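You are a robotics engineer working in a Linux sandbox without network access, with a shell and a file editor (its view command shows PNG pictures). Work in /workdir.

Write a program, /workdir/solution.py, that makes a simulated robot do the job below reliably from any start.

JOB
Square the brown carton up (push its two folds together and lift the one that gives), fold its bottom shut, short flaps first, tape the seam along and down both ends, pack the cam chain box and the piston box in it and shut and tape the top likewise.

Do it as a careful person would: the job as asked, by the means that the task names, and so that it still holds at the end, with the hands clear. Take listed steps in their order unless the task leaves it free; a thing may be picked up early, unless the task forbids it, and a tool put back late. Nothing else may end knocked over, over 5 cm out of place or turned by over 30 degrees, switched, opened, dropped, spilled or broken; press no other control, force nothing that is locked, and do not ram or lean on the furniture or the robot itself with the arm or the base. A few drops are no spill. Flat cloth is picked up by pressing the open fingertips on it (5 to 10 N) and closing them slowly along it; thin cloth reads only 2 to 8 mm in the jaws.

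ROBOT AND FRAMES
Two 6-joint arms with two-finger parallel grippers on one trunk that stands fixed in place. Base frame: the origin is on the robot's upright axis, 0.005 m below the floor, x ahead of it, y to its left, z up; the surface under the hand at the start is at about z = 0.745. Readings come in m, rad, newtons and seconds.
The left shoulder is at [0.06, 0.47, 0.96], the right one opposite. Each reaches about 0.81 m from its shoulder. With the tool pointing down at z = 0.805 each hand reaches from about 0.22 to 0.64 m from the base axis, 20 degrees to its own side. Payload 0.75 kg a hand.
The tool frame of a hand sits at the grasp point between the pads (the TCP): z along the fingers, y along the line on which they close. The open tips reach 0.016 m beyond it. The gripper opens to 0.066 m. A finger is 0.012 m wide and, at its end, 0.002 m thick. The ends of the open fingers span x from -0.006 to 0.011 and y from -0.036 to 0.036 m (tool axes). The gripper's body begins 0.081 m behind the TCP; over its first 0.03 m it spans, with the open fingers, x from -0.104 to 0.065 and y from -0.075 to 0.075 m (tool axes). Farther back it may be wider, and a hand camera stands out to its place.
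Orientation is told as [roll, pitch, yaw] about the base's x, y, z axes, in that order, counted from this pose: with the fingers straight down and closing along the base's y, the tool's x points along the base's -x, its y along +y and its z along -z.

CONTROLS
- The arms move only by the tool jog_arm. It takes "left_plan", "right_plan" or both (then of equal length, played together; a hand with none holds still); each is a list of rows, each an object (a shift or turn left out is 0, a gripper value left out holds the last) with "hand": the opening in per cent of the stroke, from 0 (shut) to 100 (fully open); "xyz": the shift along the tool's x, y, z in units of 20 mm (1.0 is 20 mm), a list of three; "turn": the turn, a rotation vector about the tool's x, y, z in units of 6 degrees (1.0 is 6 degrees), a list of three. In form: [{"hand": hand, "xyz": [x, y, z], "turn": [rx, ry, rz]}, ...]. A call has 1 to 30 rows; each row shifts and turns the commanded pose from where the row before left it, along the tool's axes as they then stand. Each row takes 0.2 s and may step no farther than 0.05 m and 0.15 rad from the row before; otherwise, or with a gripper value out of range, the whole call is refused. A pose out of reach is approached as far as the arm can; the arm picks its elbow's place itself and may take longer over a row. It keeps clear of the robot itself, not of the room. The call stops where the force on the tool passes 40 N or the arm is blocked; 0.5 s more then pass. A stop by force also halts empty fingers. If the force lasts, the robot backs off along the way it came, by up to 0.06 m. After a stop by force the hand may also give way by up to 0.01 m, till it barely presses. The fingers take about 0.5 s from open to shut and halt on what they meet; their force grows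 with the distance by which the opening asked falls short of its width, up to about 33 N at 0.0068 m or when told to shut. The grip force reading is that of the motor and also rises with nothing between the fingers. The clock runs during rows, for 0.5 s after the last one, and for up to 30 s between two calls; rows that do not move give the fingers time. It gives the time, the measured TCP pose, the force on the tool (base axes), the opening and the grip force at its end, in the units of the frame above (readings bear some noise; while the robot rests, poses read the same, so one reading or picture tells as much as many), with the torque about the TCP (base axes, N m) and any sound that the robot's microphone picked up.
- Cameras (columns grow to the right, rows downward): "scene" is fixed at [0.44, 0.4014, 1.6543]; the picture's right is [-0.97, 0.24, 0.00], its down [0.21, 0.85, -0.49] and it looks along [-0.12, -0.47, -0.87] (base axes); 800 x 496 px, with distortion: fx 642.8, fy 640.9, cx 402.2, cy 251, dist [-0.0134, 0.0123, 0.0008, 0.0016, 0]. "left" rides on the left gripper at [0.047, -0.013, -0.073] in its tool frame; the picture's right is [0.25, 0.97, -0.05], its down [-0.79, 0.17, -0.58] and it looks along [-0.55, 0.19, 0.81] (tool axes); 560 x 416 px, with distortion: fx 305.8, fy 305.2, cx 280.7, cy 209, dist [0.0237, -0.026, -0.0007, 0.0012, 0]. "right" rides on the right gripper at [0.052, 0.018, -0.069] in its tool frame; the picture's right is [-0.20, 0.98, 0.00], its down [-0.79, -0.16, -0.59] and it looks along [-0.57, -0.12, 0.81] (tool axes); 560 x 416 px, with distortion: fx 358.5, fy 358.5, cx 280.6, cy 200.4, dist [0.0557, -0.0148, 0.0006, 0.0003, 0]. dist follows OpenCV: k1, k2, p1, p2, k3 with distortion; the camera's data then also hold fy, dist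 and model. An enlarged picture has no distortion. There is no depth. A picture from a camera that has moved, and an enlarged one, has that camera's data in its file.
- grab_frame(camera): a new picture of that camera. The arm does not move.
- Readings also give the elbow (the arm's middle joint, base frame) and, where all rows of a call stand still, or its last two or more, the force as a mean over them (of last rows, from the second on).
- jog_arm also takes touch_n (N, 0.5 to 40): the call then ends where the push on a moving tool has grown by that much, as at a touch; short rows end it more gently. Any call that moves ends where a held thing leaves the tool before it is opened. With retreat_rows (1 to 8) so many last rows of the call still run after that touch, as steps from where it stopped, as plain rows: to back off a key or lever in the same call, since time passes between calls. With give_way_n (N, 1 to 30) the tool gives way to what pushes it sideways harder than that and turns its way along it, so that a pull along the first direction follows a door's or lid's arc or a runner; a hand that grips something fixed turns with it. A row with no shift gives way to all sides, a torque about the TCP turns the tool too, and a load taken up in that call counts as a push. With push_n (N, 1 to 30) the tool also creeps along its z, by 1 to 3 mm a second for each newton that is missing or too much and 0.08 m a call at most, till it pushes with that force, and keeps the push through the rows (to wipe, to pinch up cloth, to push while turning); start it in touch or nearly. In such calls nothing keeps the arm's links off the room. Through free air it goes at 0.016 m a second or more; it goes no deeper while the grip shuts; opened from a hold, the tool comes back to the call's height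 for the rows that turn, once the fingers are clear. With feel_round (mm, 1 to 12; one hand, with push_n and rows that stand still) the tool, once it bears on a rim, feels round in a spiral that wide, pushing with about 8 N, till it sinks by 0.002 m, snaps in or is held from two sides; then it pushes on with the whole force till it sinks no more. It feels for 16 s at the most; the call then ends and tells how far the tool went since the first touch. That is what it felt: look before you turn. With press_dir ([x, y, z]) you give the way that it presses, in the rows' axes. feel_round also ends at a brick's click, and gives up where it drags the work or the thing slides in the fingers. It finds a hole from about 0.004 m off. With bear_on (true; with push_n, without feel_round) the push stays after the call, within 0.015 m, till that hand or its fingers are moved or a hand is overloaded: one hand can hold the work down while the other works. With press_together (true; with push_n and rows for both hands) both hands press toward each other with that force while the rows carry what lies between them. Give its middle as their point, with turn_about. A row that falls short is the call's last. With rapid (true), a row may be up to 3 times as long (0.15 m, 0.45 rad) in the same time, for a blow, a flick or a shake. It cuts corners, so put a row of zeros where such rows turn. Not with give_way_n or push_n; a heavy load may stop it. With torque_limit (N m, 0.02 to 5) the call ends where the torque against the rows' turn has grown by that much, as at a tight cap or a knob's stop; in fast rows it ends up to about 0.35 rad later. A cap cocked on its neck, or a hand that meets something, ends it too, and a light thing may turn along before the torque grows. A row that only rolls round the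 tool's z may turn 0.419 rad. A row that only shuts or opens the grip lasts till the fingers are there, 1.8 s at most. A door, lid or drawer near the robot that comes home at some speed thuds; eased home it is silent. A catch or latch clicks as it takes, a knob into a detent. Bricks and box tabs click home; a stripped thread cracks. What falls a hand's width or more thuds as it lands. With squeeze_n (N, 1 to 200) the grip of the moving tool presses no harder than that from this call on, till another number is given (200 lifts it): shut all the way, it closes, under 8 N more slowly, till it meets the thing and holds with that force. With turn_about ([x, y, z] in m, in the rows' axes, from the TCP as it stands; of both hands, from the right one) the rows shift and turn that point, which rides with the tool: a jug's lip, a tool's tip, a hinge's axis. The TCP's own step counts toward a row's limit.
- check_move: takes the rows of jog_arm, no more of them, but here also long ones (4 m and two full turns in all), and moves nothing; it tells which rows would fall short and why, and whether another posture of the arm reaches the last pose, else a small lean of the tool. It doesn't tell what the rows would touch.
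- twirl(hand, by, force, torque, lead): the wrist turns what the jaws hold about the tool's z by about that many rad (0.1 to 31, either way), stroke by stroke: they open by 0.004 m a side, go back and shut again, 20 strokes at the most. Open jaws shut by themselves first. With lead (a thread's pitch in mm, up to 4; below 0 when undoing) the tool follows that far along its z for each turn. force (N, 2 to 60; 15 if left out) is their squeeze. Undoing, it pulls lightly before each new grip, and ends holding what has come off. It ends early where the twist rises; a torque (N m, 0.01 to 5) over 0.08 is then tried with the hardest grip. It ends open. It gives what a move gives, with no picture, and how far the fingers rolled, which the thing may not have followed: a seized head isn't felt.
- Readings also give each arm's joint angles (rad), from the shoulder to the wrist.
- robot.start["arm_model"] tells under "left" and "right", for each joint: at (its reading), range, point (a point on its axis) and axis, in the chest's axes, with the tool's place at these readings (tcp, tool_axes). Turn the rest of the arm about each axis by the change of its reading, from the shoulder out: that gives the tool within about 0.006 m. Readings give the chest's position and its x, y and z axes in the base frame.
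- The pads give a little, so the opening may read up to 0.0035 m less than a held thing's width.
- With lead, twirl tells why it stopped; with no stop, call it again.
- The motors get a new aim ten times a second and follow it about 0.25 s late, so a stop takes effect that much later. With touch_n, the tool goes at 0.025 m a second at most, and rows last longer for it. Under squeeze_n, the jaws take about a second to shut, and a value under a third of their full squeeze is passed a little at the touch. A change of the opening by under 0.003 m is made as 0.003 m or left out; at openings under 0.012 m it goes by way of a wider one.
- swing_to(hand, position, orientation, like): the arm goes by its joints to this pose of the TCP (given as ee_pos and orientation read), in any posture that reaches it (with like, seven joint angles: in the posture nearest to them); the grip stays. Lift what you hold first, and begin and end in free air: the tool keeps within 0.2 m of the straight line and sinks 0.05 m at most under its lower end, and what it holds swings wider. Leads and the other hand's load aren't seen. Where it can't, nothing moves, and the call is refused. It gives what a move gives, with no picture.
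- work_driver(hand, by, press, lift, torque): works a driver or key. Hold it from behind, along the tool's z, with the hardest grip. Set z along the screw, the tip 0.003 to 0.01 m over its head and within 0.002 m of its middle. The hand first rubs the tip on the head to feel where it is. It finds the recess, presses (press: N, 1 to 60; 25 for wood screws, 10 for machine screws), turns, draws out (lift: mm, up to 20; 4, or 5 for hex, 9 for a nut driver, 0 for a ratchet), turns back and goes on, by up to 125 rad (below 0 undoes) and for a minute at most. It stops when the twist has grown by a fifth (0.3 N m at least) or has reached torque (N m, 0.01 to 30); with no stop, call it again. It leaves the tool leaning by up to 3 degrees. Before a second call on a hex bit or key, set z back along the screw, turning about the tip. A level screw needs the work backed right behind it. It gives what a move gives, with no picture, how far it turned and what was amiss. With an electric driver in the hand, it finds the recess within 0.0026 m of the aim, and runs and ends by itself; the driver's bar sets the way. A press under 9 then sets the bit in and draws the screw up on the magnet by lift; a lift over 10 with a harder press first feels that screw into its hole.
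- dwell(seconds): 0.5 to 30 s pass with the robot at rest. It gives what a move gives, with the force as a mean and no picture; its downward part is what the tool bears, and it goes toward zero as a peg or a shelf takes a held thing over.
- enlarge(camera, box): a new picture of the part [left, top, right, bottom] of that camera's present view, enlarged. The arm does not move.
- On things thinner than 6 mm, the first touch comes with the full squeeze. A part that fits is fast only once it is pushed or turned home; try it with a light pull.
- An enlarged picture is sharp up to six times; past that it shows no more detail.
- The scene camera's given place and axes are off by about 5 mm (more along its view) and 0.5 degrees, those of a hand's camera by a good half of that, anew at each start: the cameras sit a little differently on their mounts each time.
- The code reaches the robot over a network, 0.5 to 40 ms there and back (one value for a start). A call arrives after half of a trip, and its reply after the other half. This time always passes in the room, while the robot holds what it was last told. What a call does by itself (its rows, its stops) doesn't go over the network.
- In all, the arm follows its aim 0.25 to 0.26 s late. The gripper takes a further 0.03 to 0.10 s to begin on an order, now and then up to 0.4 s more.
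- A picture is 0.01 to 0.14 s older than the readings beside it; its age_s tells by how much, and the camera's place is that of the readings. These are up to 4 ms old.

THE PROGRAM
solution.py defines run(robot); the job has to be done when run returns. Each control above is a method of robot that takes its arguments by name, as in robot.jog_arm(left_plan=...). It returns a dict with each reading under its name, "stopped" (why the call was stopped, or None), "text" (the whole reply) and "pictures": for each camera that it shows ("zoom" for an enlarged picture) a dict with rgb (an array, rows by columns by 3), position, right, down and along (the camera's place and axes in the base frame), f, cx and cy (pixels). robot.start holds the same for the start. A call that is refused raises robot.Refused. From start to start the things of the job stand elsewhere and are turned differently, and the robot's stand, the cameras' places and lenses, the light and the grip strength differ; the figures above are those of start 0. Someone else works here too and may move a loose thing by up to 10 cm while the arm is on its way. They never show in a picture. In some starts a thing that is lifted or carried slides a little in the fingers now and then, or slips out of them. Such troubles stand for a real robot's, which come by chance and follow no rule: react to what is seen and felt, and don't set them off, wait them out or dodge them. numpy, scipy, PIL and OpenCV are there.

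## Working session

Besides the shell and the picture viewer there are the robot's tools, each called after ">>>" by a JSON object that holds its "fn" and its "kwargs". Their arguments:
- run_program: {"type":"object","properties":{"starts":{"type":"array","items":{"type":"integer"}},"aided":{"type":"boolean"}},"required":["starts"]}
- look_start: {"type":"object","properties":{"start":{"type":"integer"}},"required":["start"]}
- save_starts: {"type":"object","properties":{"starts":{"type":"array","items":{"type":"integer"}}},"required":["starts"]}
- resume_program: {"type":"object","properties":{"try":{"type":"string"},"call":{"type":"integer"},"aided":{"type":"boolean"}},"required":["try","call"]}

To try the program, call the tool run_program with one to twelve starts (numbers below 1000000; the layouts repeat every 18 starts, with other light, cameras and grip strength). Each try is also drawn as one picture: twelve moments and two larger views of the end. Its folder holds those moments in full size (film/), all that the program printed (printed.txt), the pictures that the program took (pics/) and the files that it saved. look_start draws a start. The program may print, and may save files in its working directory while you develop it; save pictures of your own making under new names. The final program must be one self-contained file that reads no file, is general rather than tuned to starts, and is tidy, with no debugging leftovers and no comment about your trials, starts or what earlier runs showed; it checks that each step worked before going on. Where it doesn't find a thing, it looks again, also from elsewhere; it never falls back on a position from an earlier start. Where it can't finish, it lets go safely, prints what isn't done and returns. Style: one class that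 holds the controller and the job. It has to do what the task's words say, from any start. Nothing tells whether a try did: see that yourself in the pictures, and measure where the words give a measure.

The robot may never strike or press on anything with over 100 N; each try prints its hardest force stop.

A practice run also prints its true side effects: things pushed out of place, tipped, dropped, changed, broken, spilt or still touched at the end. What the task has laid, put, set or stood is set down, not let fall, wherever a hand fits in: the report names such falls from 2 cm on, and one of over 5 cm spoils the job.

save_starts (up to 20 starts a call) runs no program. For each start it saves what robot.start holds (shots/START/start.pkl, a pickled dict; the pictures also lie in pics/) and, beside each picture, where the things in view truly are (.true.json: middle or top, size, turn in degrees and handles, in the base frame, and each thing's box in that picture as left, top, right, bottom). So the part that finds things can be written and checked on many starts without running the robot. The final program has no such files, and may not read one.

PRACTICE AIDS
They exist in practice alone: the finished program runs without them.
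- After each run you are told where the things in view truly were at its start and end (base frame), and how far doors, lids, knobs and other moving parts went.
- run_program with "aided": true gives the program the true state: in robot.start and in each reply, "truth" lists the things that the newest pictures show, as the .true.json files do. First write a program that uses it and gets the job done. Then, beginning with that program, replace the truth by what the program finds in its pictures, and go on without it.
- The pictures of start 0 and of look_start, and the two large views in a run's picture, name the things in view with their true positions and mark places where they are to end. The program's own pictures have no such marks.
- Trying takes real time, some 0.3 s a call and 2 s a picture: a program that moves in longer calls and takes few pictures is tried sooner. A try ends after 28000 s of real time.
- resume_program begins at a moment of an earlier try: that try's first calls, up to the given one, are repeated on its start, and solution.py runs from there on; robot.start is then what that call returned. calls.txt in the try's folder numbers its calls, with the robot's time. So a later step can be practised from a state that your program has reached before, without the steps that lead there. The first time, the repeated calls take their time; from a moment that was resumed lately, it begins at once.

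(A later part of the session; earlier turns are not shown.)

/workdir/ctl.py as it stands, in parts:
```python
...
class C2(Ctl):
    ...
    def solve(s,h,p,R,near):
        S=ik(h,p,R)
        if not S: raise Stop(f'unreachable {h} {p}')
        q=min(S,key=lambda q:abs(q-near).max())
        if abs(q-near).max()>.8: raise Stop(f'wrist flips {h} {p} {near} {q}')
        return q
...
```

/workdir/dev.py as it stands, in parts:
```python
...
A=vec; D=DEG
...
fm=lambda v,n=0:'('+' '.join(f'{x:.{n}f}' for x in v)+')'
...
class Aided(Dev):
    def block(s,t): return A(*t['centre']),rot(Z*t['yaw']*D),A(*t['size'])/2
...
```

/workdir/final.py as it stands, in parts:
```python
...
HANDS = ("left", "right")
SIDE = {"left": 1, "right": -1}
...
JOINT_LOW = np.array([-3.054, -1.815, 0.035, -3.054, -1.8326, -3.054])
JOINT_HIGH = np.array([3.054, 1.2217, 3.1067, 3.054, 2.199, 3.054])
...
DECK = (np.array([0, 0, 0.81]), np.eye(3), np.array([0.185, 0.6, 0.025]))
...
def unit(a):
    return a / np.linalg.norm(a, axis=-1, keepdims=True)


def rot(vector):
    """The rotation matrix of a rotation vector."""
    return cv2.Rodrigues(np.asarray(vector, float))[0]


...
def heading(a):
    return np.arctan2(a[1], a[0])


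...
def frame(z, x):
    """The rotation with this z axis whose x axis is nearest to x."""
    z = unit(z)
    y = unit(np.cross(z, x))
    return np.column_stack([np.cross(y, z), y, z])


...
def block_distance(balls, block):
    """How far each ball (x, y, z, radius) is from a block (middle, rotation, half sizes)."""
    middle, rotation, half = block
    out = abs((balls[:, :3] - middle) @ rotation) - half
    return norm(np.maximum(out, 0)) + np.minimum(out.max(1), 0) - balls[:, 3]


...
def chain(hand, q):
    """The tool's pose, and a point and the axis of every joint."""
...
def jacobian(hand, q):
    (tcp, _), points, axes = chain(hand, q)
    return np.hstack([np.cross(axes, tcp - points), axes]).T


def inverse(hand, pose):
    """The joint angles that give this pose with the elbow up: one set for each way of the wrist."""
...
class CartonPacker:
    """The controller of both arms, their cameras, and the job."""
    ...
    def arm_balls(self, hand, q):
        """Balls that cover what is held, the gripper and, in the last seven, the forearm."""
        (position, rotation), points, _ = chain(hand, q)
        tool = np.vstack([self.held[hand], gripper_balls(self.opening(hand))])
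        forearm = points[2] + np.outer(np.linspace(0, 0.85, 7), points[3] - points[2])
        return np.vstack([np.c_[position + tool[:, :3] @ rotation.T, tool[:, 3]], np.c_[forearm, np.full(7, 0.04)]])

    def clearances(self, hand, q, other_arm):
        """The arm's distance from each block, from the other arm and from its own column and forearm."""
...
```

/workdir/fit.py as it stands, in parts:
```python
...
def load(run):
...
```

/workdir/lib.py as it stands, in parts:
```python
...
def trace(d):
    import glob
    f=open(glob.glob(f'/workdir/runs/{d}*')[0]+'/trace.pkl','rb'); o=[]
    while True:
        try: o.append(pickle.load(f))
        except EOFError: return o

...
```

View /workdir/view/a.png

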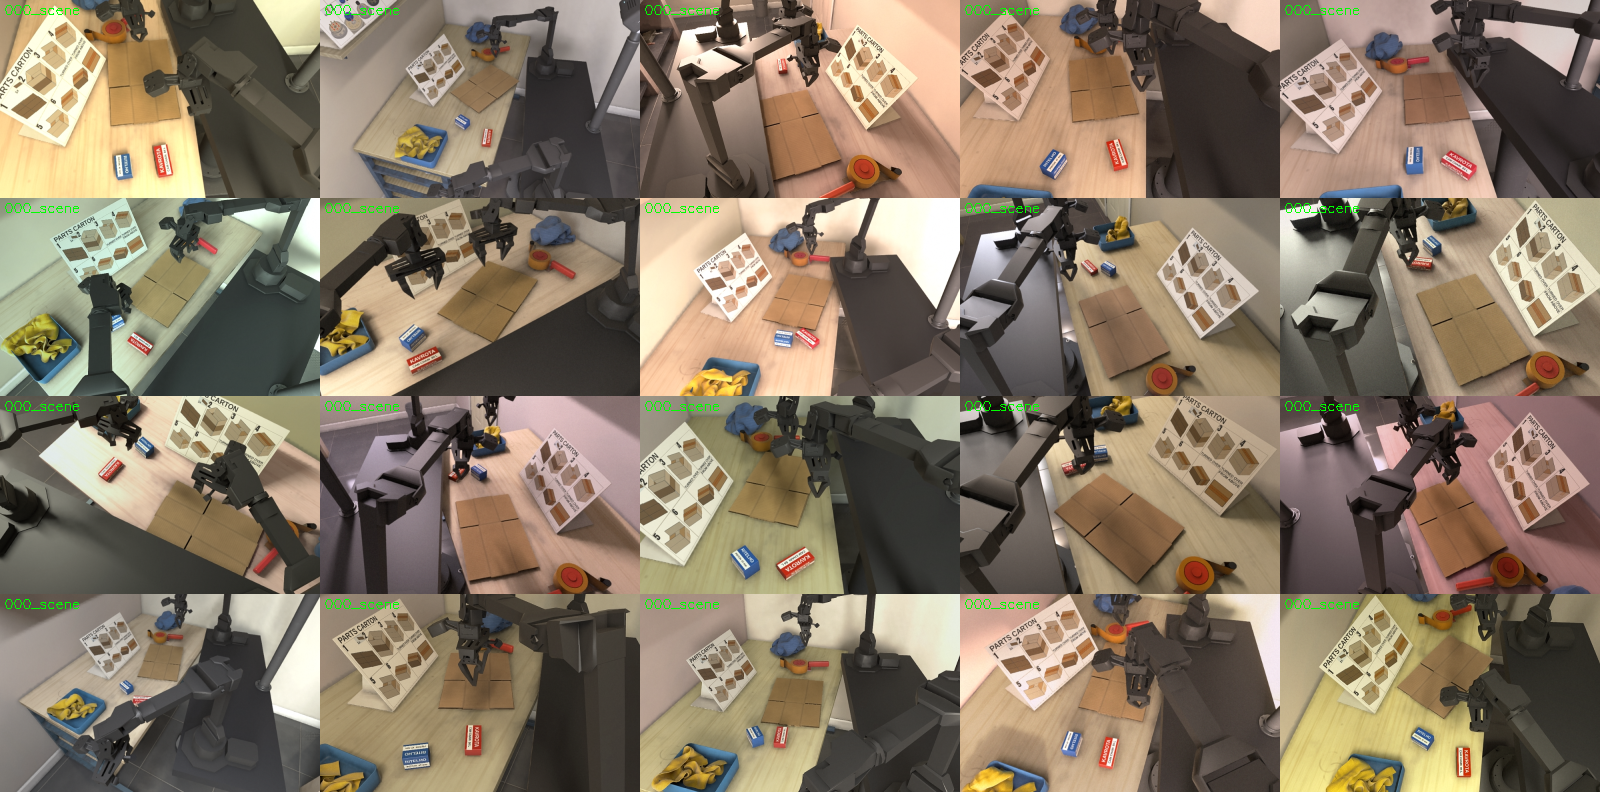

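```bash
cd /workdir && cat > design.py <<'E'
from dev import *
S=pickle.load(open('shots/3/start.pkl','rb'))
class Rb: start=S
c=CartonPacker(Rb); g=np.random.default_rng(0)
along=unit(A(-.57,0,.82)); mount=(A(.05,0,-.07),frame(along,Y))
def campose(eye,target,roll):
    d=unit(target-eye); R=frame(d,np.cross(d,Z))@rot(Z*roll*D)@mount[1].T
    return eye-R@mount[0],R
sk=lambda v:np.cross(np.eye(3),v)
P=np.array([A(.68+.096*t,-.17+.4*(s-.5),.75+.26*t) for s,t in g.uniform(0,1,(80,2))]+[A(.45,.18,.78)+g.normal(0,.04,3)*A(1,1,.2) for _ in range(15)])
T=A(.66,-.15,.84)
O=[(A(.6,0,.80),np.eye(3),A(.5,1.2,.05)),DECK,(A(.82,-.2,.85),np.eye(3),A(.29,.45,.18)),(A(-.19,0,1.2),np.eye(3),A(.05,.05,.5))]
def rows(h,q):
    (p,R),pts,ax=chain(h,q); C=p+R@mount[0]; Rc=R@mount[1]; H=np.zeros((6,6))
    for X3 in P:
        d=X3-C; l=d@Rc
        if l[2]>.1 and abs(l[0]/l[2])<.78 and -.56<l[1]/l[2]<.3:
            Jp=np.array([[1,0,-l[0]/l[2]],[0,1,-l[1]/l[2]]])/l[2]@Rc.T/.0025; Jc=np.c_[-Jp,Jp@sk(d)]; H+=Jc.T@Jc
    J=np.hstack([np.cross(ax,C-pts),ax]).T; N=J*A(1,1,1.5,3,2,3)*1e-3
    W=np.linalg.cholesky(np.linalg.inv(np.linalg.inv(H+1e-3*np.eye(6))+N@N.T)).T
    gg=np.block([[np.eye(3),-sk(C-T),(C-T)[:,None]],[np.zeros((3,3)),np.eye(3),np.zeros((3,1))]])
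    f=np.c_[J,np.kron(np.eye(2),R)]; return W@np.c_[f*(h=='left'),f*(h=='right'),gg]
C=[]
for h in HANDS:
  for x in (.2,.3,.4):
    for y in np.arange(-.6,.41,.1):
      for z in (.95,1.05,1.15,1.3):
        e=A(x,y,z)
        if abs(heading(T-e))>52*D: continue
        for roll in (0,-90,90,180):
          for q in inverse(h,campose(e,T,roll)):
            if (q>JOINT_LOW+.35).all() and (q<JOINT_HIGH-.35).all() and q[2]>.95 and abs(q[4])>.45:
                B=c.arm_balls(h,q)
                if min(block_distance(B,b).min() for b in O)>.04 and c.clearances(h,q,B+9)[-2:].min()>.03: C.append((h,(x,round(y,1),z,roll,int(np.sign(q[4]))),q,rows(h,q)))
print(len(C))
Wk=[]
for h in HANDS:
  s=SIDE[h]
  for p,R in ((A(.38,.13 if s>0 else -.28,.76),frame(A(0,-s,-1),-X)),(A(.39,.12*s,.85),frame(A(0,-s,-.1),-Z)),(A(.38,-.07,.9),frame(A(.2,-.3*s,-1),-X)),(A(.35,-.03,1.05),frame(A(.75,.66,0),-Z)) if s<0 else (A(.33,0,.86),frame(A(.2,-.65,-.7),-Z))):
    q=inverse(h,(p,R))[int(p[2]>1)]; J=np.zeros((3,31)); J[:,12*(s<0):12*(s<0)+6]=jacobian(h,q)[:3]; J[:,24:]=np.c_[np.eye(3),-sk(p-T),(p-T)[:,None]]; Wk.append(J)
Wk=np.vstack(Wk)
H0=np.diag(1/np.r_[[.012,.01,.005,.045,.01,.025,.003,.003,.003,.004,.004,.004]*2,np.ones(7)]**2)
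cost=lambda H:np.sqrt(np.trace(Wk@np.linalg.solve(H,Wk.T))/len(Wk))*1e3
HH=[r[3].T@r[3] for r in C]
for n in (7,9):
  sel=[int(g.choice([i for i,r in enumerate(C) if r[0]==h])) for h in HANDS for _ in range(n)]
  for it in range(4):
    for k in range(len(sel)):
        H=H0+sum(HH[i] for j,i in enumerate(sel) if j!=k); sel[k]=min((i for i,r in enumerate(C) if r[0]==C[sel[k]][0] and (i==sel[k] or i not in sel)),key=lambda i:cost(H+HH[i]))
  H=H0+sum(HH[i] for i in sel); print(n,cost(H),(np.sqrt(np.diag(np.linalg.inv(H)))*1e3)[:24].round(1))
  for i in sorted(sel,key=lambda i:(C[i][0],C[i][1][4],C[i][2][3])): print(C[i][0],fm(C[i][1],2),fm(C[i][2]/D))
E
time python3 design.py
```

```text
263
7 0.7470012706912363 [1.6 2.2 2.1 1.7 1.  4.4 0.9 0.5 1.1 1.5 1.1 3.9 1.8 2.  2.  1.3 1.  4.3 0.7 0.5 1.1 1.2 1.2 3.9]
left (0.30 0.30 1.30 -90.00 -1.00) (-60 -23 96 -135 -68 -118)
left (0.30 0.30 1.05 -90.00 -1.00) (-61 -15 144 -74 -46 153)
left (0.30 0.30 1.05 90.00 1.00) (-8 -2 130 -83 72 24)
left (0.20 0.40 1.05 90.00 1.00) (19 -19 148 -70 93 32)
left (0.40 -0.00 1.15 90.00 1.00) (-44 27 61 -34 47 -77)
left (0.20 0.10 0.95 180.00 1.00) (-75 10 114 56 37 -87)
left (0.40 0.10 1.05 -90.00 1.00) (-62 25 88 76 52 7)
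right (0.40 -0.40 1.15 0.00 -1.00) (-5 -14 134 -72 -52 -124)
right (0.20 0.10 1.05 -90.00 -1.00) (88 35 74 104 -75 28)
right (0.20 0.10 1.05 -90.00 1.00) (88 35 74 -76 75 -152)
right (0.40 -0.30 1.15 180.00 1.00) (27 10 72 1 89 -3)
right (0.40 -0.40 1.05 180.00 1.00) (11 -2 106 16 56 -40)
right (0.20 -0.60 0.95 180.00 1.00) (-60 -18 147 46 73 -127)
right (0.40 -0.40 1.15 0.00 1.00) (-5 -14 134 108 52 56)
9 0.6632316636814749 [1.4 1.9 1.8 1.5 0.9 4.3 0.7 0.4 1.  1.3 0.9 3.9 1.7 1.8 1.9 1.1 0.8 4.2 0.6 0.4 0.9 1.  1.1 3.9]
left (0.20 0.10 0.95 180.00 -1.00) (-75 10 114 -124 -37 93)
left (0.40 -0.00 1.15 0.00 -1.00) (-61 23 84 -83 -31 -104)
left (0.30 0.30 1.05 -90.00 -1.00) (-61 -15 144 -74 -46 153)
left (0.20 0.30 1.30 90.00 -1.00) (-14 -31 102 123 -83 132)
left (0.30 0.30 1.05 90.00 1.00) (-8 -2 130 -83 72 24)
left (0.20 0.40 1.05 90.00 1.00) (19 -19 148 -70 93 32)
left (0.30 0.30 1.30 -90.00 1.00) (-60 -23 96 45 68 62)
left (0.20 0.10 0.95 180.00 1.00) (-75 10 114 56 37 -87)
left (0.40 0.10 1.05 -90.00 1.00) (-62 25 88 76 52 7)
right (0.40 -0.40 1.15 0.00 -1.00) (-5 -14 134 -72 -52 -124)
right (0.20 -0.20 1.30 0.00 -1.00) (89 -20 108 100 -83 87)
right (0.20 0.10 1.05 -90.00 -1.00) (88 35 74 104 -75 28)
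right (0.20 0.10 1.05 -90.00 1.00) (88 35 74 -76 75 -152)
right (0.20 -0.00 1.05 180.00 1.00) (76 28 65 -32 90 95)
right (0.40 -0.30 1.15 180.00 1.00) (27 10 72 1 89 -3)
right (0.40 -0.40 1.05 180.00 1.00) (11 -2 106 16 56 -40)
right (0.30 -0.60 0.95 180.00 1.00) (-40 -5 133 51 65 -120)
right (0.30 -0.50 1.15 0.00 1.00) (-38 -22 146 97 86 56)
real	0m1.962s
user	0m1.838s
sys	0m0.128s
```

```bash
cd /workdir && ls && wc -l parts/* dev.py && cat parts/00_head.py
```

```text
__pycache__
bak
build.sh
ctl.py
design.py
dev.py
dry.py
ed.py
feas.py
final.py
fit.py
full.py
idf.py
idf2.py
job.py
kin.py
last.py
last.sh
lib.py
mont.py
parts
pics
runs
sfm.py
shots
solution.py
start0
tab.py
view
  197 parts/00_head.py
  234 parts/10_motion.py
    8 parts/20_vision.py
  332 parts/30_job.py
  145 dev.py
  916 total
"""Squares up a flat carton, shuts and tapes its bottom, packs two boxes and shuts and tapes its top.

Lengths are in metres. A pose is a pair (position, rotation matrix) in the base frame. The carton's
level axes are u (along its seam, toward the robot's right) and v (across it, away from the robot).
A step that fails raises RuntimeError.
"""
import itertools

import cv2
import numpy as np
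from scipy.spatial.transform import Rotation

X, Y, Z = np.eye(3)
DEG = np.pi / 180

# The robot
HANDS = ("left", "right")
SIDE = {"left": 1, "right": -1}
OTHER = {"left": "right", "right": "left"}
SHOULDER = {hand: np.array([0.06, 0.47 * SIDE[hand], 0.96]) for hand in HANDS}
JOINT_SIGN = {"left": np.array([-1, 1, 1, -1, 1, -1]), "right": np.ones(6)}
JOINT_LOW = np.array([-3.054, -1.815, 0.035, -3.054, -1.8326, -3.054])
JOINT_HIGH = np.array([3.054, 1.2217, 3.1067, 3.054, 2.199, 3.054])
UPPER_ARM = np.array([0.0595, 0, 0.3])
FOREARM = 0.3
WRIST_TO_TCP = 0.1997
JOINT_FRICTION = np.array([3.6, 10.8, 5.9, 3.5, 4.8, 5]) * 1e-3  # rad by which an unloaded joint stops short
LOAD_FRICTION = 0.2  # the share of its load that a joint loses to friction
JOINT_SAG = np.array([0, 3.5, 1.95, 9.7, 5.7, 8.6]) * 1e-3  # rad per N m of the arm's own weight
JOINT_STIFFNESS = np.array([123, 135, 200, 30, 68, 25])  # N m per rad
TOOL_DOWN = np.diag([-1.0, 1, -1])
FINGERTIP = np.array([0.003, 0, 0.016])
DECK = (np.array([0, 0, 0.81]), np.eye(3), np.array([0.185, 0.6, 0.025]))

# The carton, measured from the middle of its walls
HALF_LENGTH, HALF_WIDTH, HALF_HEIGHT = 0.1235, 0.0885, 0.0535
LONG_WALL, SHORT_WALL, FLAP = 0.24, 0.17, 0.086
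FLAP_REACH = 0.137
BENCH_X = 0.34, 0.395  # how far ahead of the robot it is shut, at least and at most
MIDDLE_HEIGHT = {"flat": 0, "lying": HALF_WIDTH, "bottom up": FLAP_REACH, "top up": HALF_HEIGHT}

# The tape gun, in its own axes: x from the handle to the nose, z up from the plate that it lies on
GUN_HALF = np.array([0.1535, 0.0625, 0.029])
GUN_GRIP = np.array([-0.048, -0.0175, -0.003])
GUN_TOE = np.array([0.146, -0.058, -0.029])
GUN_IN_TOOL = np.diag([1.0, -1, -1])
ROLL = np.array([0.0365, 0.009, 0])
ROLLER = np.array([0.141, -0.05, 0])
ROLLER_RADIUS = 0.0125

BOXES = {"cam chain box": np.array([0.106, 0.05, 0.027]), "piston box": np.array([0.072, 0.052, 0.05])}


# ---------------------------------------------------------------------------------- geometry
def vec(*values):
    return np.array(values, float)


def norm(a):
    return np.linalg.norm(a, axis=-1)


def unit(a):
    return a / np.linalg.norm(a, axis=-1, keepdims=True)


def rot(vector):
    """The rotation matrix of a rotation vector."""
    return cv2.Rodrigues(np.asarray(vector, float))[0]


def rotvec(matrix):
    return Rotation.from_matrix(matrix).as_rotvec()


def wrap(angle):
    return (angle + np.pi) % (2 * np.pi) - np.pi


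def level(a):
    return a * vec(1, 1, 0)


def heading(a):
    return np.arctan2(a[1], a[0])


def toward(a, b, degrees):
    """The direction a, turned by so many degrees toward the direction b at right angles to it."""
    return a * np.cos(degrees * DEG) + b * np.sin(degrees * DEG)


def frame(z, x):
    """The rotation with this z axis whose x axis is nearest to x."""
    z = unit(z)
    y = unit(np.cross(z, x))
    return np.column_stack([np.cross(y, z), y, z])


def tip_at(point, rotation):
    """The tool pose that has the fingertips at this point."""
    return point - rotation @ FINGERTIP, rotation


def shifted(pose, shift):
    return pose[0] + shift, pose[1]


def between(a, b, count):
    """So many evenly spaced poses after a, the last one being b."""
    turn = rotvec(b[1] @ a[1].T)
    return [(a[0] + (b[0] - a[0]) * t, rot(turn * t) @ a[1]) for t in np.arange(1, count + 1) / count]


def steps_between(a, b, step, turn):
    return int(max(norm(b[0] - a[0]) / step, norm(rotvec(b[1] @ a[1].T)) / turn) - 1e-6) + 1


def block_distance(balls, block):
    """How far each ball (x, y, z, radius) is from a block (middle, rotation, half sizes)."""
    middle, rotation, half = block
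    out = abs((balls[:, :3] - middle) @ rotation) - half
    return norm(np.maximum(out, 0)) + np.minimum(out.max(1), 0) - balls[:, 3]


# ---------------------------------------------------------------------------------- arm model
def chain(hand, q):
    """The tool's pose, and a point and the axis of every joint."""
    turn = rot(Z * q[0])
    upper = turn @ rot(Y * q[1])
    elbow = SHOULDER[hand] + upper @ UPPER_ARM
    fore = upper @ rot(Y * q[2])
    wrist = elbow + FOREARM * fore[:, 2]
    rolled = fore @ rot(Z * q[3])
    tool = rolled @ rot(Y * q[4]) @ rot(Z * q[5])
    points = np.array([SHOULDER[hand], SHOULDER[hand], elbow, wrist, wrist, wrist])
    axes = np.array([Z, turn[:, 1], turn[:, 1], fore[:, 2], rolled[:, 1], tool[:, 2]])
    return (wrist + WRIST_TO_TCP * tool[:, 2], tool), points, axes


def forward(hand, q):
    return chain(hand, q)[0]


def jacobian(hand, q):
    (tcp, _), points, axes = chain(hand, q)
    return np.hstack([np.cross(axes, tcp - points), axes]).T


def inverse(hand, pose):
    """The joint angles that give this pose with the elbow up: one set for each way of the wrist."""
    wrist = pose[0] - WRIST_TO_TCP * pose[1][:, 2] - SHOULDER[hand]
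    upper, crook = norm(UPPER_ARM), np.arctan2(UPPER_ARM[0], UPPER_ARM[2])
    cosine = (wrist @ wrist - upper ** 2 - FOREARM ** 2) / (2 * upper * FOREARM)
    if abs(cosine) > 0.99:
        return []
    bend = np.arccos(cosine)
    q1, q3 = heading(wrist), bend + crook
    q2 = np.arctan2(norm(wrist[:2]), wrist[2]) - np.arctan2(FOREARM * np.sin(bend), upper + FOREARM * cosine) - crook
    rest = (rot(Z * q1) @ rot(Y * (q2 + q3))).T @ pose[1]
    q4, q5, q6 = heading(rest[:, 2]), np.arccos(np.clip(rest[2, 2], -1, 1)), np.arctan2(rest[2, 1], -rest[2, 0])
    return [vec(q1, q2, q3, q4, q5, q6), vec(q1, q2, q3, wrap(q4 + np.pi), -q5, wrap(q6 + np.pi))]


def weight_torque(hand, q):
    """The torque that the arm's own weight puts on each joint."""
    (_, tool), points, axes = chain(hand, q)
    shoulder, elbow, wrist = points[1:4]
    masses = vec(0, 0.8, 0.32, 0.41, 0.115, 0.6)
    places = np.array([shoulder, shoulder + 0.69 * (elbow - shoulder), elbow + 0.35 * (wrist - elbow),
                       elbow + 0.84 * (wrist - elbow), wrist + 0.047 * tool[:, 2], wrist + tool @ vec(-0.025, 0, 0.11)])
    moments = np.array([masses[j:] @ (places[j:] - points[j]) for j in range(6)])
    return (axes * np.cross(moments, -9.81 * Z)).sum(1)


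def pressing(hand, pose, force, point=FINGERTIP):
    """The aim with which the soft arm, held at this pose, presses with this force at a point of the tool."""
    give = np.zeros(6)
    for q in inverse(hand, pose)[:1]:
        slope = jacobian(hand, q)
        give = slope @ (slope.T @ np.r_[force, np.cross(pose[1] @ point, force)] / JOINT_STIFFNESS)
    return pose[0] + give[:3], rot(give[3:]) @ pose[1]


def gripper_balls(opening):
    """Balls (x, y, z, radius) in the tool's axes that cover the gripper and its cameras."""
    finger = [(-0.001, 0.001, 0.014, 0.002), (0.007, 0.001, 0.014, 0.002), (-0.003, 0.002, 0.003, 0.005),
              (0.007, 0.002, 0.003, 0.005), (-0.007, 0.004, -0.012, 0.007), (0.008, 0.004, -0.012, 0.007),
              (-0.013, 0.006, -0.03, 0.009), (0.011, 0.006, -0.03, 0.009), (-0.019, 0.009, -0.052, 0.012),
              (0.017, 0.009, -0.052, 0.012), (0, 0.009, -0.07, 0.02)]
    balls = [(x, side * (opening / 2 + y), z, r) for side in (-1, 1) for x, y, z, r in finger]
    balls += [(x, y, -0.096, 0.016) for x in (-0.008, 0.008) for y in np.linspace(-0.062, 0.062, 7)]
    balls += [(-0.02, 0, -0.108, 0.031), (-0.094, 0, -0.112, 0.031), (-0.06, 0, -0.125, 0.016),
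              (0.05, -0.012, -0.071, 0.016), (0.05, 0.012, -0.071, 0.016), (0, 0, -0.15, 0.032), (0, 0, -0.2, 0.04)]
    return np.array(balls)
```

```bash
cd /workdir && cat parts/10_motion.py parts/20_vision.py
```

```text
class CartonPacker:
    """The controller of both arms, their cameras, and the job."""

    def __init__(self, robot):
        self.robot = robot
        self.reply = robot.start
        self.sounds = ""
        self.offset = {hand: np.zeros(6) for hand in HANDS}  # true joint angles less their readings
        self.goal = {hand: self.joints(hand) for hand in HANDS}  # where the joints are meant to be
        self.trend = {hand: np.zeros(6) for hand in HANDS}  # which way each joint last went
        self.command = {hand: self.read_pose(hand) for hand in HANDS}
        self.load = {hand: (0, np.zeros(3)) for hand in HANDS}  # mass held and its place in the tool's axes
        self.held = {hand: np.zeros((0, 4)) for hand in HANDS}  # balls that cover what is held
        self.blocks = {"deck": DECK}  # what the arms keep clear of
        self.random = np.random.default_rng(0)
        self.table = None  # its height
        self.bench_x = None  # how far ahead of the robot the carton is worked on
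        self.middle = self.u = self.v = self.posture = None  # the carton
        self.shut = set()  # the postures in which it shows a shut side
        self.gun_home = self.gun_way = self.gun_in_hand = self.handle_width = None

    # ------------------------------------------------------------------------------ readings
    def take_reply(self, reply):
        self.reply = reply
        self.sounds += " ".join(line for line in reply["text"].splitlines() if "heard" in line)

    def read_pose(self, hand):
        rotation = Rotation.from_euler("xyz", self.reply[hand + "_orientation"]).as_matrix() @ TOOL_DOWN
        return np.array(self.reply[hand + "_ee_pos"]), rotation

    def joints(self, hand):
        """The true joint angles; their rounded readings are refined by the finer reading of the pose."""
        q = np.delete(self.reply[hand + "_joint angles"], 2) * JOINT_SIGN[hand]
        read, model, slope = self.read_pose(hand), forward(hand, q), jacobian(hand, q)
        error = np.r_[read[0] - model[0], rotvec(read[1] @ model[1].T)]
        return q + np.linalg.solve(slope.T @ slope + 1e-3 * np.eye(6), slope.T @ error) + self.offset[hand]

    def pose(self, hand):
        return forward(hand, self.joints(hand))

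    def aim(self, hand):
        return forward(hand, self.goal[hand])

    def tip(self, hand):
        position, rotation = self.pose(hand)
        return position + rotation @ FINGERTIP

    def lag(self, hand):
        """How far the hand is held off its aim."""
        return self.pose(hand)[0] - self.aim(hand)[0]

    def force(self, hand):
        return norm(self.reply[hand + "_wrist_force"])

    def opening(self, hand):
        return self.reply[hand + "_opening"]

    # ------------------------------------------------------------------------------ motion
    def order(self, hand, q):
        """The joint angles to ask for so that the arm comes to rest at q in spite of friction and weight."""
        self.trend[hand] = np.clip(self.trend[hand] + (q - self.goal[hand]) / 0.001, -1, 1)
        self.goal[hand] = q
        mass, place = self.load[hand]
        weight = -9.81 * mass * Z
        own = weight_torque(hand, q)
        carried = jacobian(hand, q).T @ np.r_[weight, np.cross(forward(hand, q)[1] @ place, weight)]
        friction = JOINT_FRICTION + LOAD_FRICTION * abs(own + carried) / JOINT_STIFFNESS
        return q - self.offset[hand] + friction * self.trend[hand] - JOINT_SAG * own - carried / JOINT_STIFFNESS

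    def swing(self, hand, q):
        """Goes to q by the joints. This also fixes the commanded pose that later rows count from."""
        before = self.goal[hand]
        asked = self.order(hand, q)
        position, rotation = forward(hand, asked)
        try:
            reply = self.robot.swing_to(
                hand=hand, position=position.tolist(), like=np.insert(asked * JOINT_SIGN[hand], 2, 0).tolist(),
                orientation=Rotation.from_matrix(rotation @ TOOL_DOWN).as_euler("xyz").tolist())
        except self.robot.Refused:
            self.goal[hand] = before
            return False
        self.command[hand] = position, rotation
        self.take_reply(reply)
        return not reply["stopped"]

    def anchor(self, hands=HANDS):
        """Makes the place where the hands are their aim."""
        for hand in hands:
            self.goal[hand], self.trend[hand] = self.joints(hand), np.zeros(6)
            self.command[hand] = self.read_pose(hand)
            self.swing(hand, self.goal[hand])

    def play(self, paths, grip=None):
        """Runs the hands together along equally long lists of joint angles."""
        rows = {hand: [] for hand in paths}
        for stage in zip(*paths.values()):
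            targets = {hand: forward(hand, self.order(hand, q)) for hand, q in zip(paths, stage)}
            count = max(steps_between(self.command[hand], targets[hand], 0.048, 0.145) for hand in paths)
            for hand in paths:
                for position, rotation in between(self.command[hand], targets[hand], count):
                    last, axes = self.command[hand]
                    rows[hand].append({"xyz": (axes.T @ (position - last) / 0.02).tolist(),
                                       "turn": (rotvec(axes.T @ rotation) / (6 * DEG)).tolist()})
                    self.command[hand] = position, rotation
        if grip is not None:
            for plan in rows.values():
                plan[0]["hand"] = grip
        for first in range(0, max(map(len, rows.values())), 30):
            self.take_reply(self.robot.jog_arm(**{hand + "_plan": rows[hand][first:first + 30] for hand in paths}))
            reason = self.reply["stopped"]
            if reason:
                self.anchor()
                raise RuntimeError(f"a move was stopped ({reason})")

    def postures(self, hand, pose):
        """The sets of joint angles within the joints' ranges that give this pose."""
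        low, high = JOINT_LOW + self.offset[hand] + 0.02, JOINT_HIGH + self.offset[hand] - 0.02
        return [q for q in inverse(hand, pose) if (q > low).all() and (q < high).all()]

    def follow(self, hand, q, poses):
        """The joint angles that lead from q through closely spaced poses, or None if there are none."""
        path = []
        for pose in poses:
            near = [option for option in self.postures(hand, pose) if abs(option - q).max() < 0.8]
            if not near:
                return None
            q = near[0]
            path.append(q)
        return path

    def entries(self, hand, way):
        """The postures at the first of these poses from which the hand can go on through all of them."""
        poses = [pose for a, b in zip(way, way[1:]) for pose in between(a, b, steps_between(a, b, 0.02, 0.1))]
        return [q for q in self.postures(hand, way[0]) if self.follow(hand, q, poses) is not None]

    def move(self, ways, step=0.02, turn=0.1, grip=None):
        """Moves one hand or both along straight lines through equally long lists of poses."""
        poses = {hand: [self.aim(hand)] for hand in ways}
        for stage in zip(*ways.values()):
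            count = max(steps_between(poses[hand][-1], pose, step, turn) for hand, pose in zip(ways, stage))
            for hand, pose in zip(ways, stage):
                poses[hand] += between(poses[hand][-1], pose, count)
        paths = {hand: self.follow(hand, self.goal[hand], poses[hand][1:]) for hand in ways}
        if any(path is None for path in paths.values()):
            raise RuntimeError("a move leads out of reach")
        self.play(paths, grip)

    def move_to(self, hand, *poses, **how):
        self.move({hand: poses}, **how)

    def move_by(self, hand, shift, **how):
        self.move_to(hand, shifted(self.aim(hand), shift), **how)

    def press_down(self, hands, lag, most=0.025):
        """Lowers the hands till each is held so far above its aim by what it rests on."""
        for _ in range(int(most / 0.002)):
            free = [hand for hand in hands if self.lag(hand)[2] < lag]
            if not free:
                return
            self.move({hand: [shifted(self.aim(hand), -0.002 * Z)] for hand in free})
        raise RuntimeError("there is nothing under the fingers")

    def grip(self, hand, percent, squeeze=200):
        self.take_reply(self.robot.jog_arm(**{hand + "_plan": [{"hand": percent}] + [{}] * 5}, squeeze_n=squeeze))

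    def dwell(self, seconds):
        self.take_reply(self.robot.dwell(seconds=seconds))

    # ------------------------------------------------------------------------------ paths through free air
    def arm_balls(self, hand, q):
        """Balls that cover what is held, the gripper and, in the last seven, the forearm."""
        (position, rotation), points, _ = chain(hand, q)
        tool = np.vstack([self.held[hand], gripper_balls(self.opening(hand))])
        forearm = points[2] + np.outer(np.linspace(0, 0.85, 7), points[3] - points[2])
        return np.vstack([np.c_[position + tool[:, :3] @ rotation.T, tool[:, 3]], np.c_[forearm, np.full(7, 0.04)]])

    def clearances(self, hand, q, other_arm):
        """The arm's distance from each block, from the other arm and from its own column and forearm."""
        balls = self.arm_balls(hand, q)
        tool = balls[:-7]
        gaps = [block_distance(balls, block).min() for block in self.blocks.values()]
        for mine, theirs in ((balls, other_arm), (tool[:-2], balls[-7:-1])):
            gaps.append((norm(mine[:, None, :3] - theirs[:, :3]) - mine[:, None, 3] - theirs[:, 3]).min())
        gaps.append((norm(level(tool[:, :3] - SHOULDER[hand])) - tool[:, 3]).min() - 0.07)
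        return np.array(gaps)

    def plan(self, hand, end, margin=0.025):
        """Joint angles between which straight moves lead to the end without touching anything, or None."""
        start, other_arm = self.goal[hand], self.arm_balls(OTHER[hand], self.goal[OTHER[hand]])
        ends = [(q, self.clearances(hand, q, other_arm)) for q in (start, end)]

        def free(q):  # near an end that is itself close to something, less than the margin will do
            needed = np.min([gaps - 0.004 + 0.03 * abs(q - near).max() for near, gaps in ends], axis=0)
            return (self.clearances(hand, q, other_arm) >= np.minimum(needed, margin)).all()

        def linked(a, b):
            shares = self.random.permutation(np.linspace(0, 1, int(abs(b - a).max() / 0.05) + 2))
            return all(free(a + (b - a) * share) for share in shares)

        def raised(q, spread):
            q = q - vec(0, 0.3, 0.1, 0, 0, 0) * self.random.uniform(0, 2) + self.random.normal(0, spread, 6)
            return np.clip(q, JOINT_LOW + vec(0.2, 0.2, 0.5, 0.2, 0.2, 0.2), JOINT_HIGH - 0.2)

        if linked(start, end):
            return [end]
        for spread in np.linspace(0.05, 0.8, 400):
            a, b = raised(start, spread), raised(end, spread)
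            if free(a) and free(b) and linked(start, a) and linked(b, end) and linked(a, b):
                return [a, end] if linked(a, end) else [b, end] if linked(start, b) else [a, b, end]
        return None

    def travel(self, hand, way, grip=None, wrist=0):
        """Goes through free air to the first pose of a way; wrist, if given, is the sign of the wrist's bend."""
        options = [q for q in self.entries(hand, way) if q[4] * wrist >= 0]
        options.sort(key=lambda q: abs(q - self.goal[hand]).sum() + 0.3 * abs(q[3:]).sum())
        corners = next(filter(None, (self.plan(hand, q) for q in options)), None)
        if corners is None:
            raise RuntimeError(f"the {hand} hand has no way to {way[0][0].round(2)}")
        path = [self.goal[hand]]
        for corner in corners:
            for q in np.linspace(path[-1], corner, int(abs(corner - path[-1]).max()) + 2)[1:]:
                if q[4] * path[-1][4] < 0 or min(abs(q[4]), abs(path[-1][4])) < 0.2:  # rows can't cross a straight wrist
                    self.play({hand: path[1:]})
                    self.swing(hand, q)
                    path = [self.goal[hand]]
                change = abs(q - path[-1])
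                path += list(np.linspace(path[-1], q, int(np.ceil(max(change[:3].sum() / 0.09, change[3:].sum() / 0.13))) + 1)[1:])
        self.play({hand: path[1:]})
        if abs(self.joints(hand) - self.goal[hand]).max() > 0.04 and not self.swing(hand, self.goal[hand]):
            self.anchor([hand])
            raise RuntimeError(f"the {hand} hand did not get where it should")
        if grip is not None:
            self.grip(hand, grip)

    def place_carton(self, middle, u, posture=None):
        """Notes where the carton is and how much room it takes."""
        self.middle, self.u, self.v, self.posture = middle, u, np.cross(Z, u), posture or self.posture
        standing = HALF_LENGTH, HALF_WIDTH, HALF_HEIGHT if self.posture in self.shut else FLAP_REACH
        length, width, top = {"flat": (0.21, FLAP_REACH, 0.014), "lying": (HALF_LENGTH, FLAP_REACH, HALF_WIDTH)}.get(self.posture, standing)
        centre = level(middle) + self.table * Z + (SHORT_WALL / 2 * u if self.posture == "flat" else 0)
        self.blocks["carton"] = centre, rot(Z * heading(u)), vec(length, width, middle[2] + top - self.table)
```

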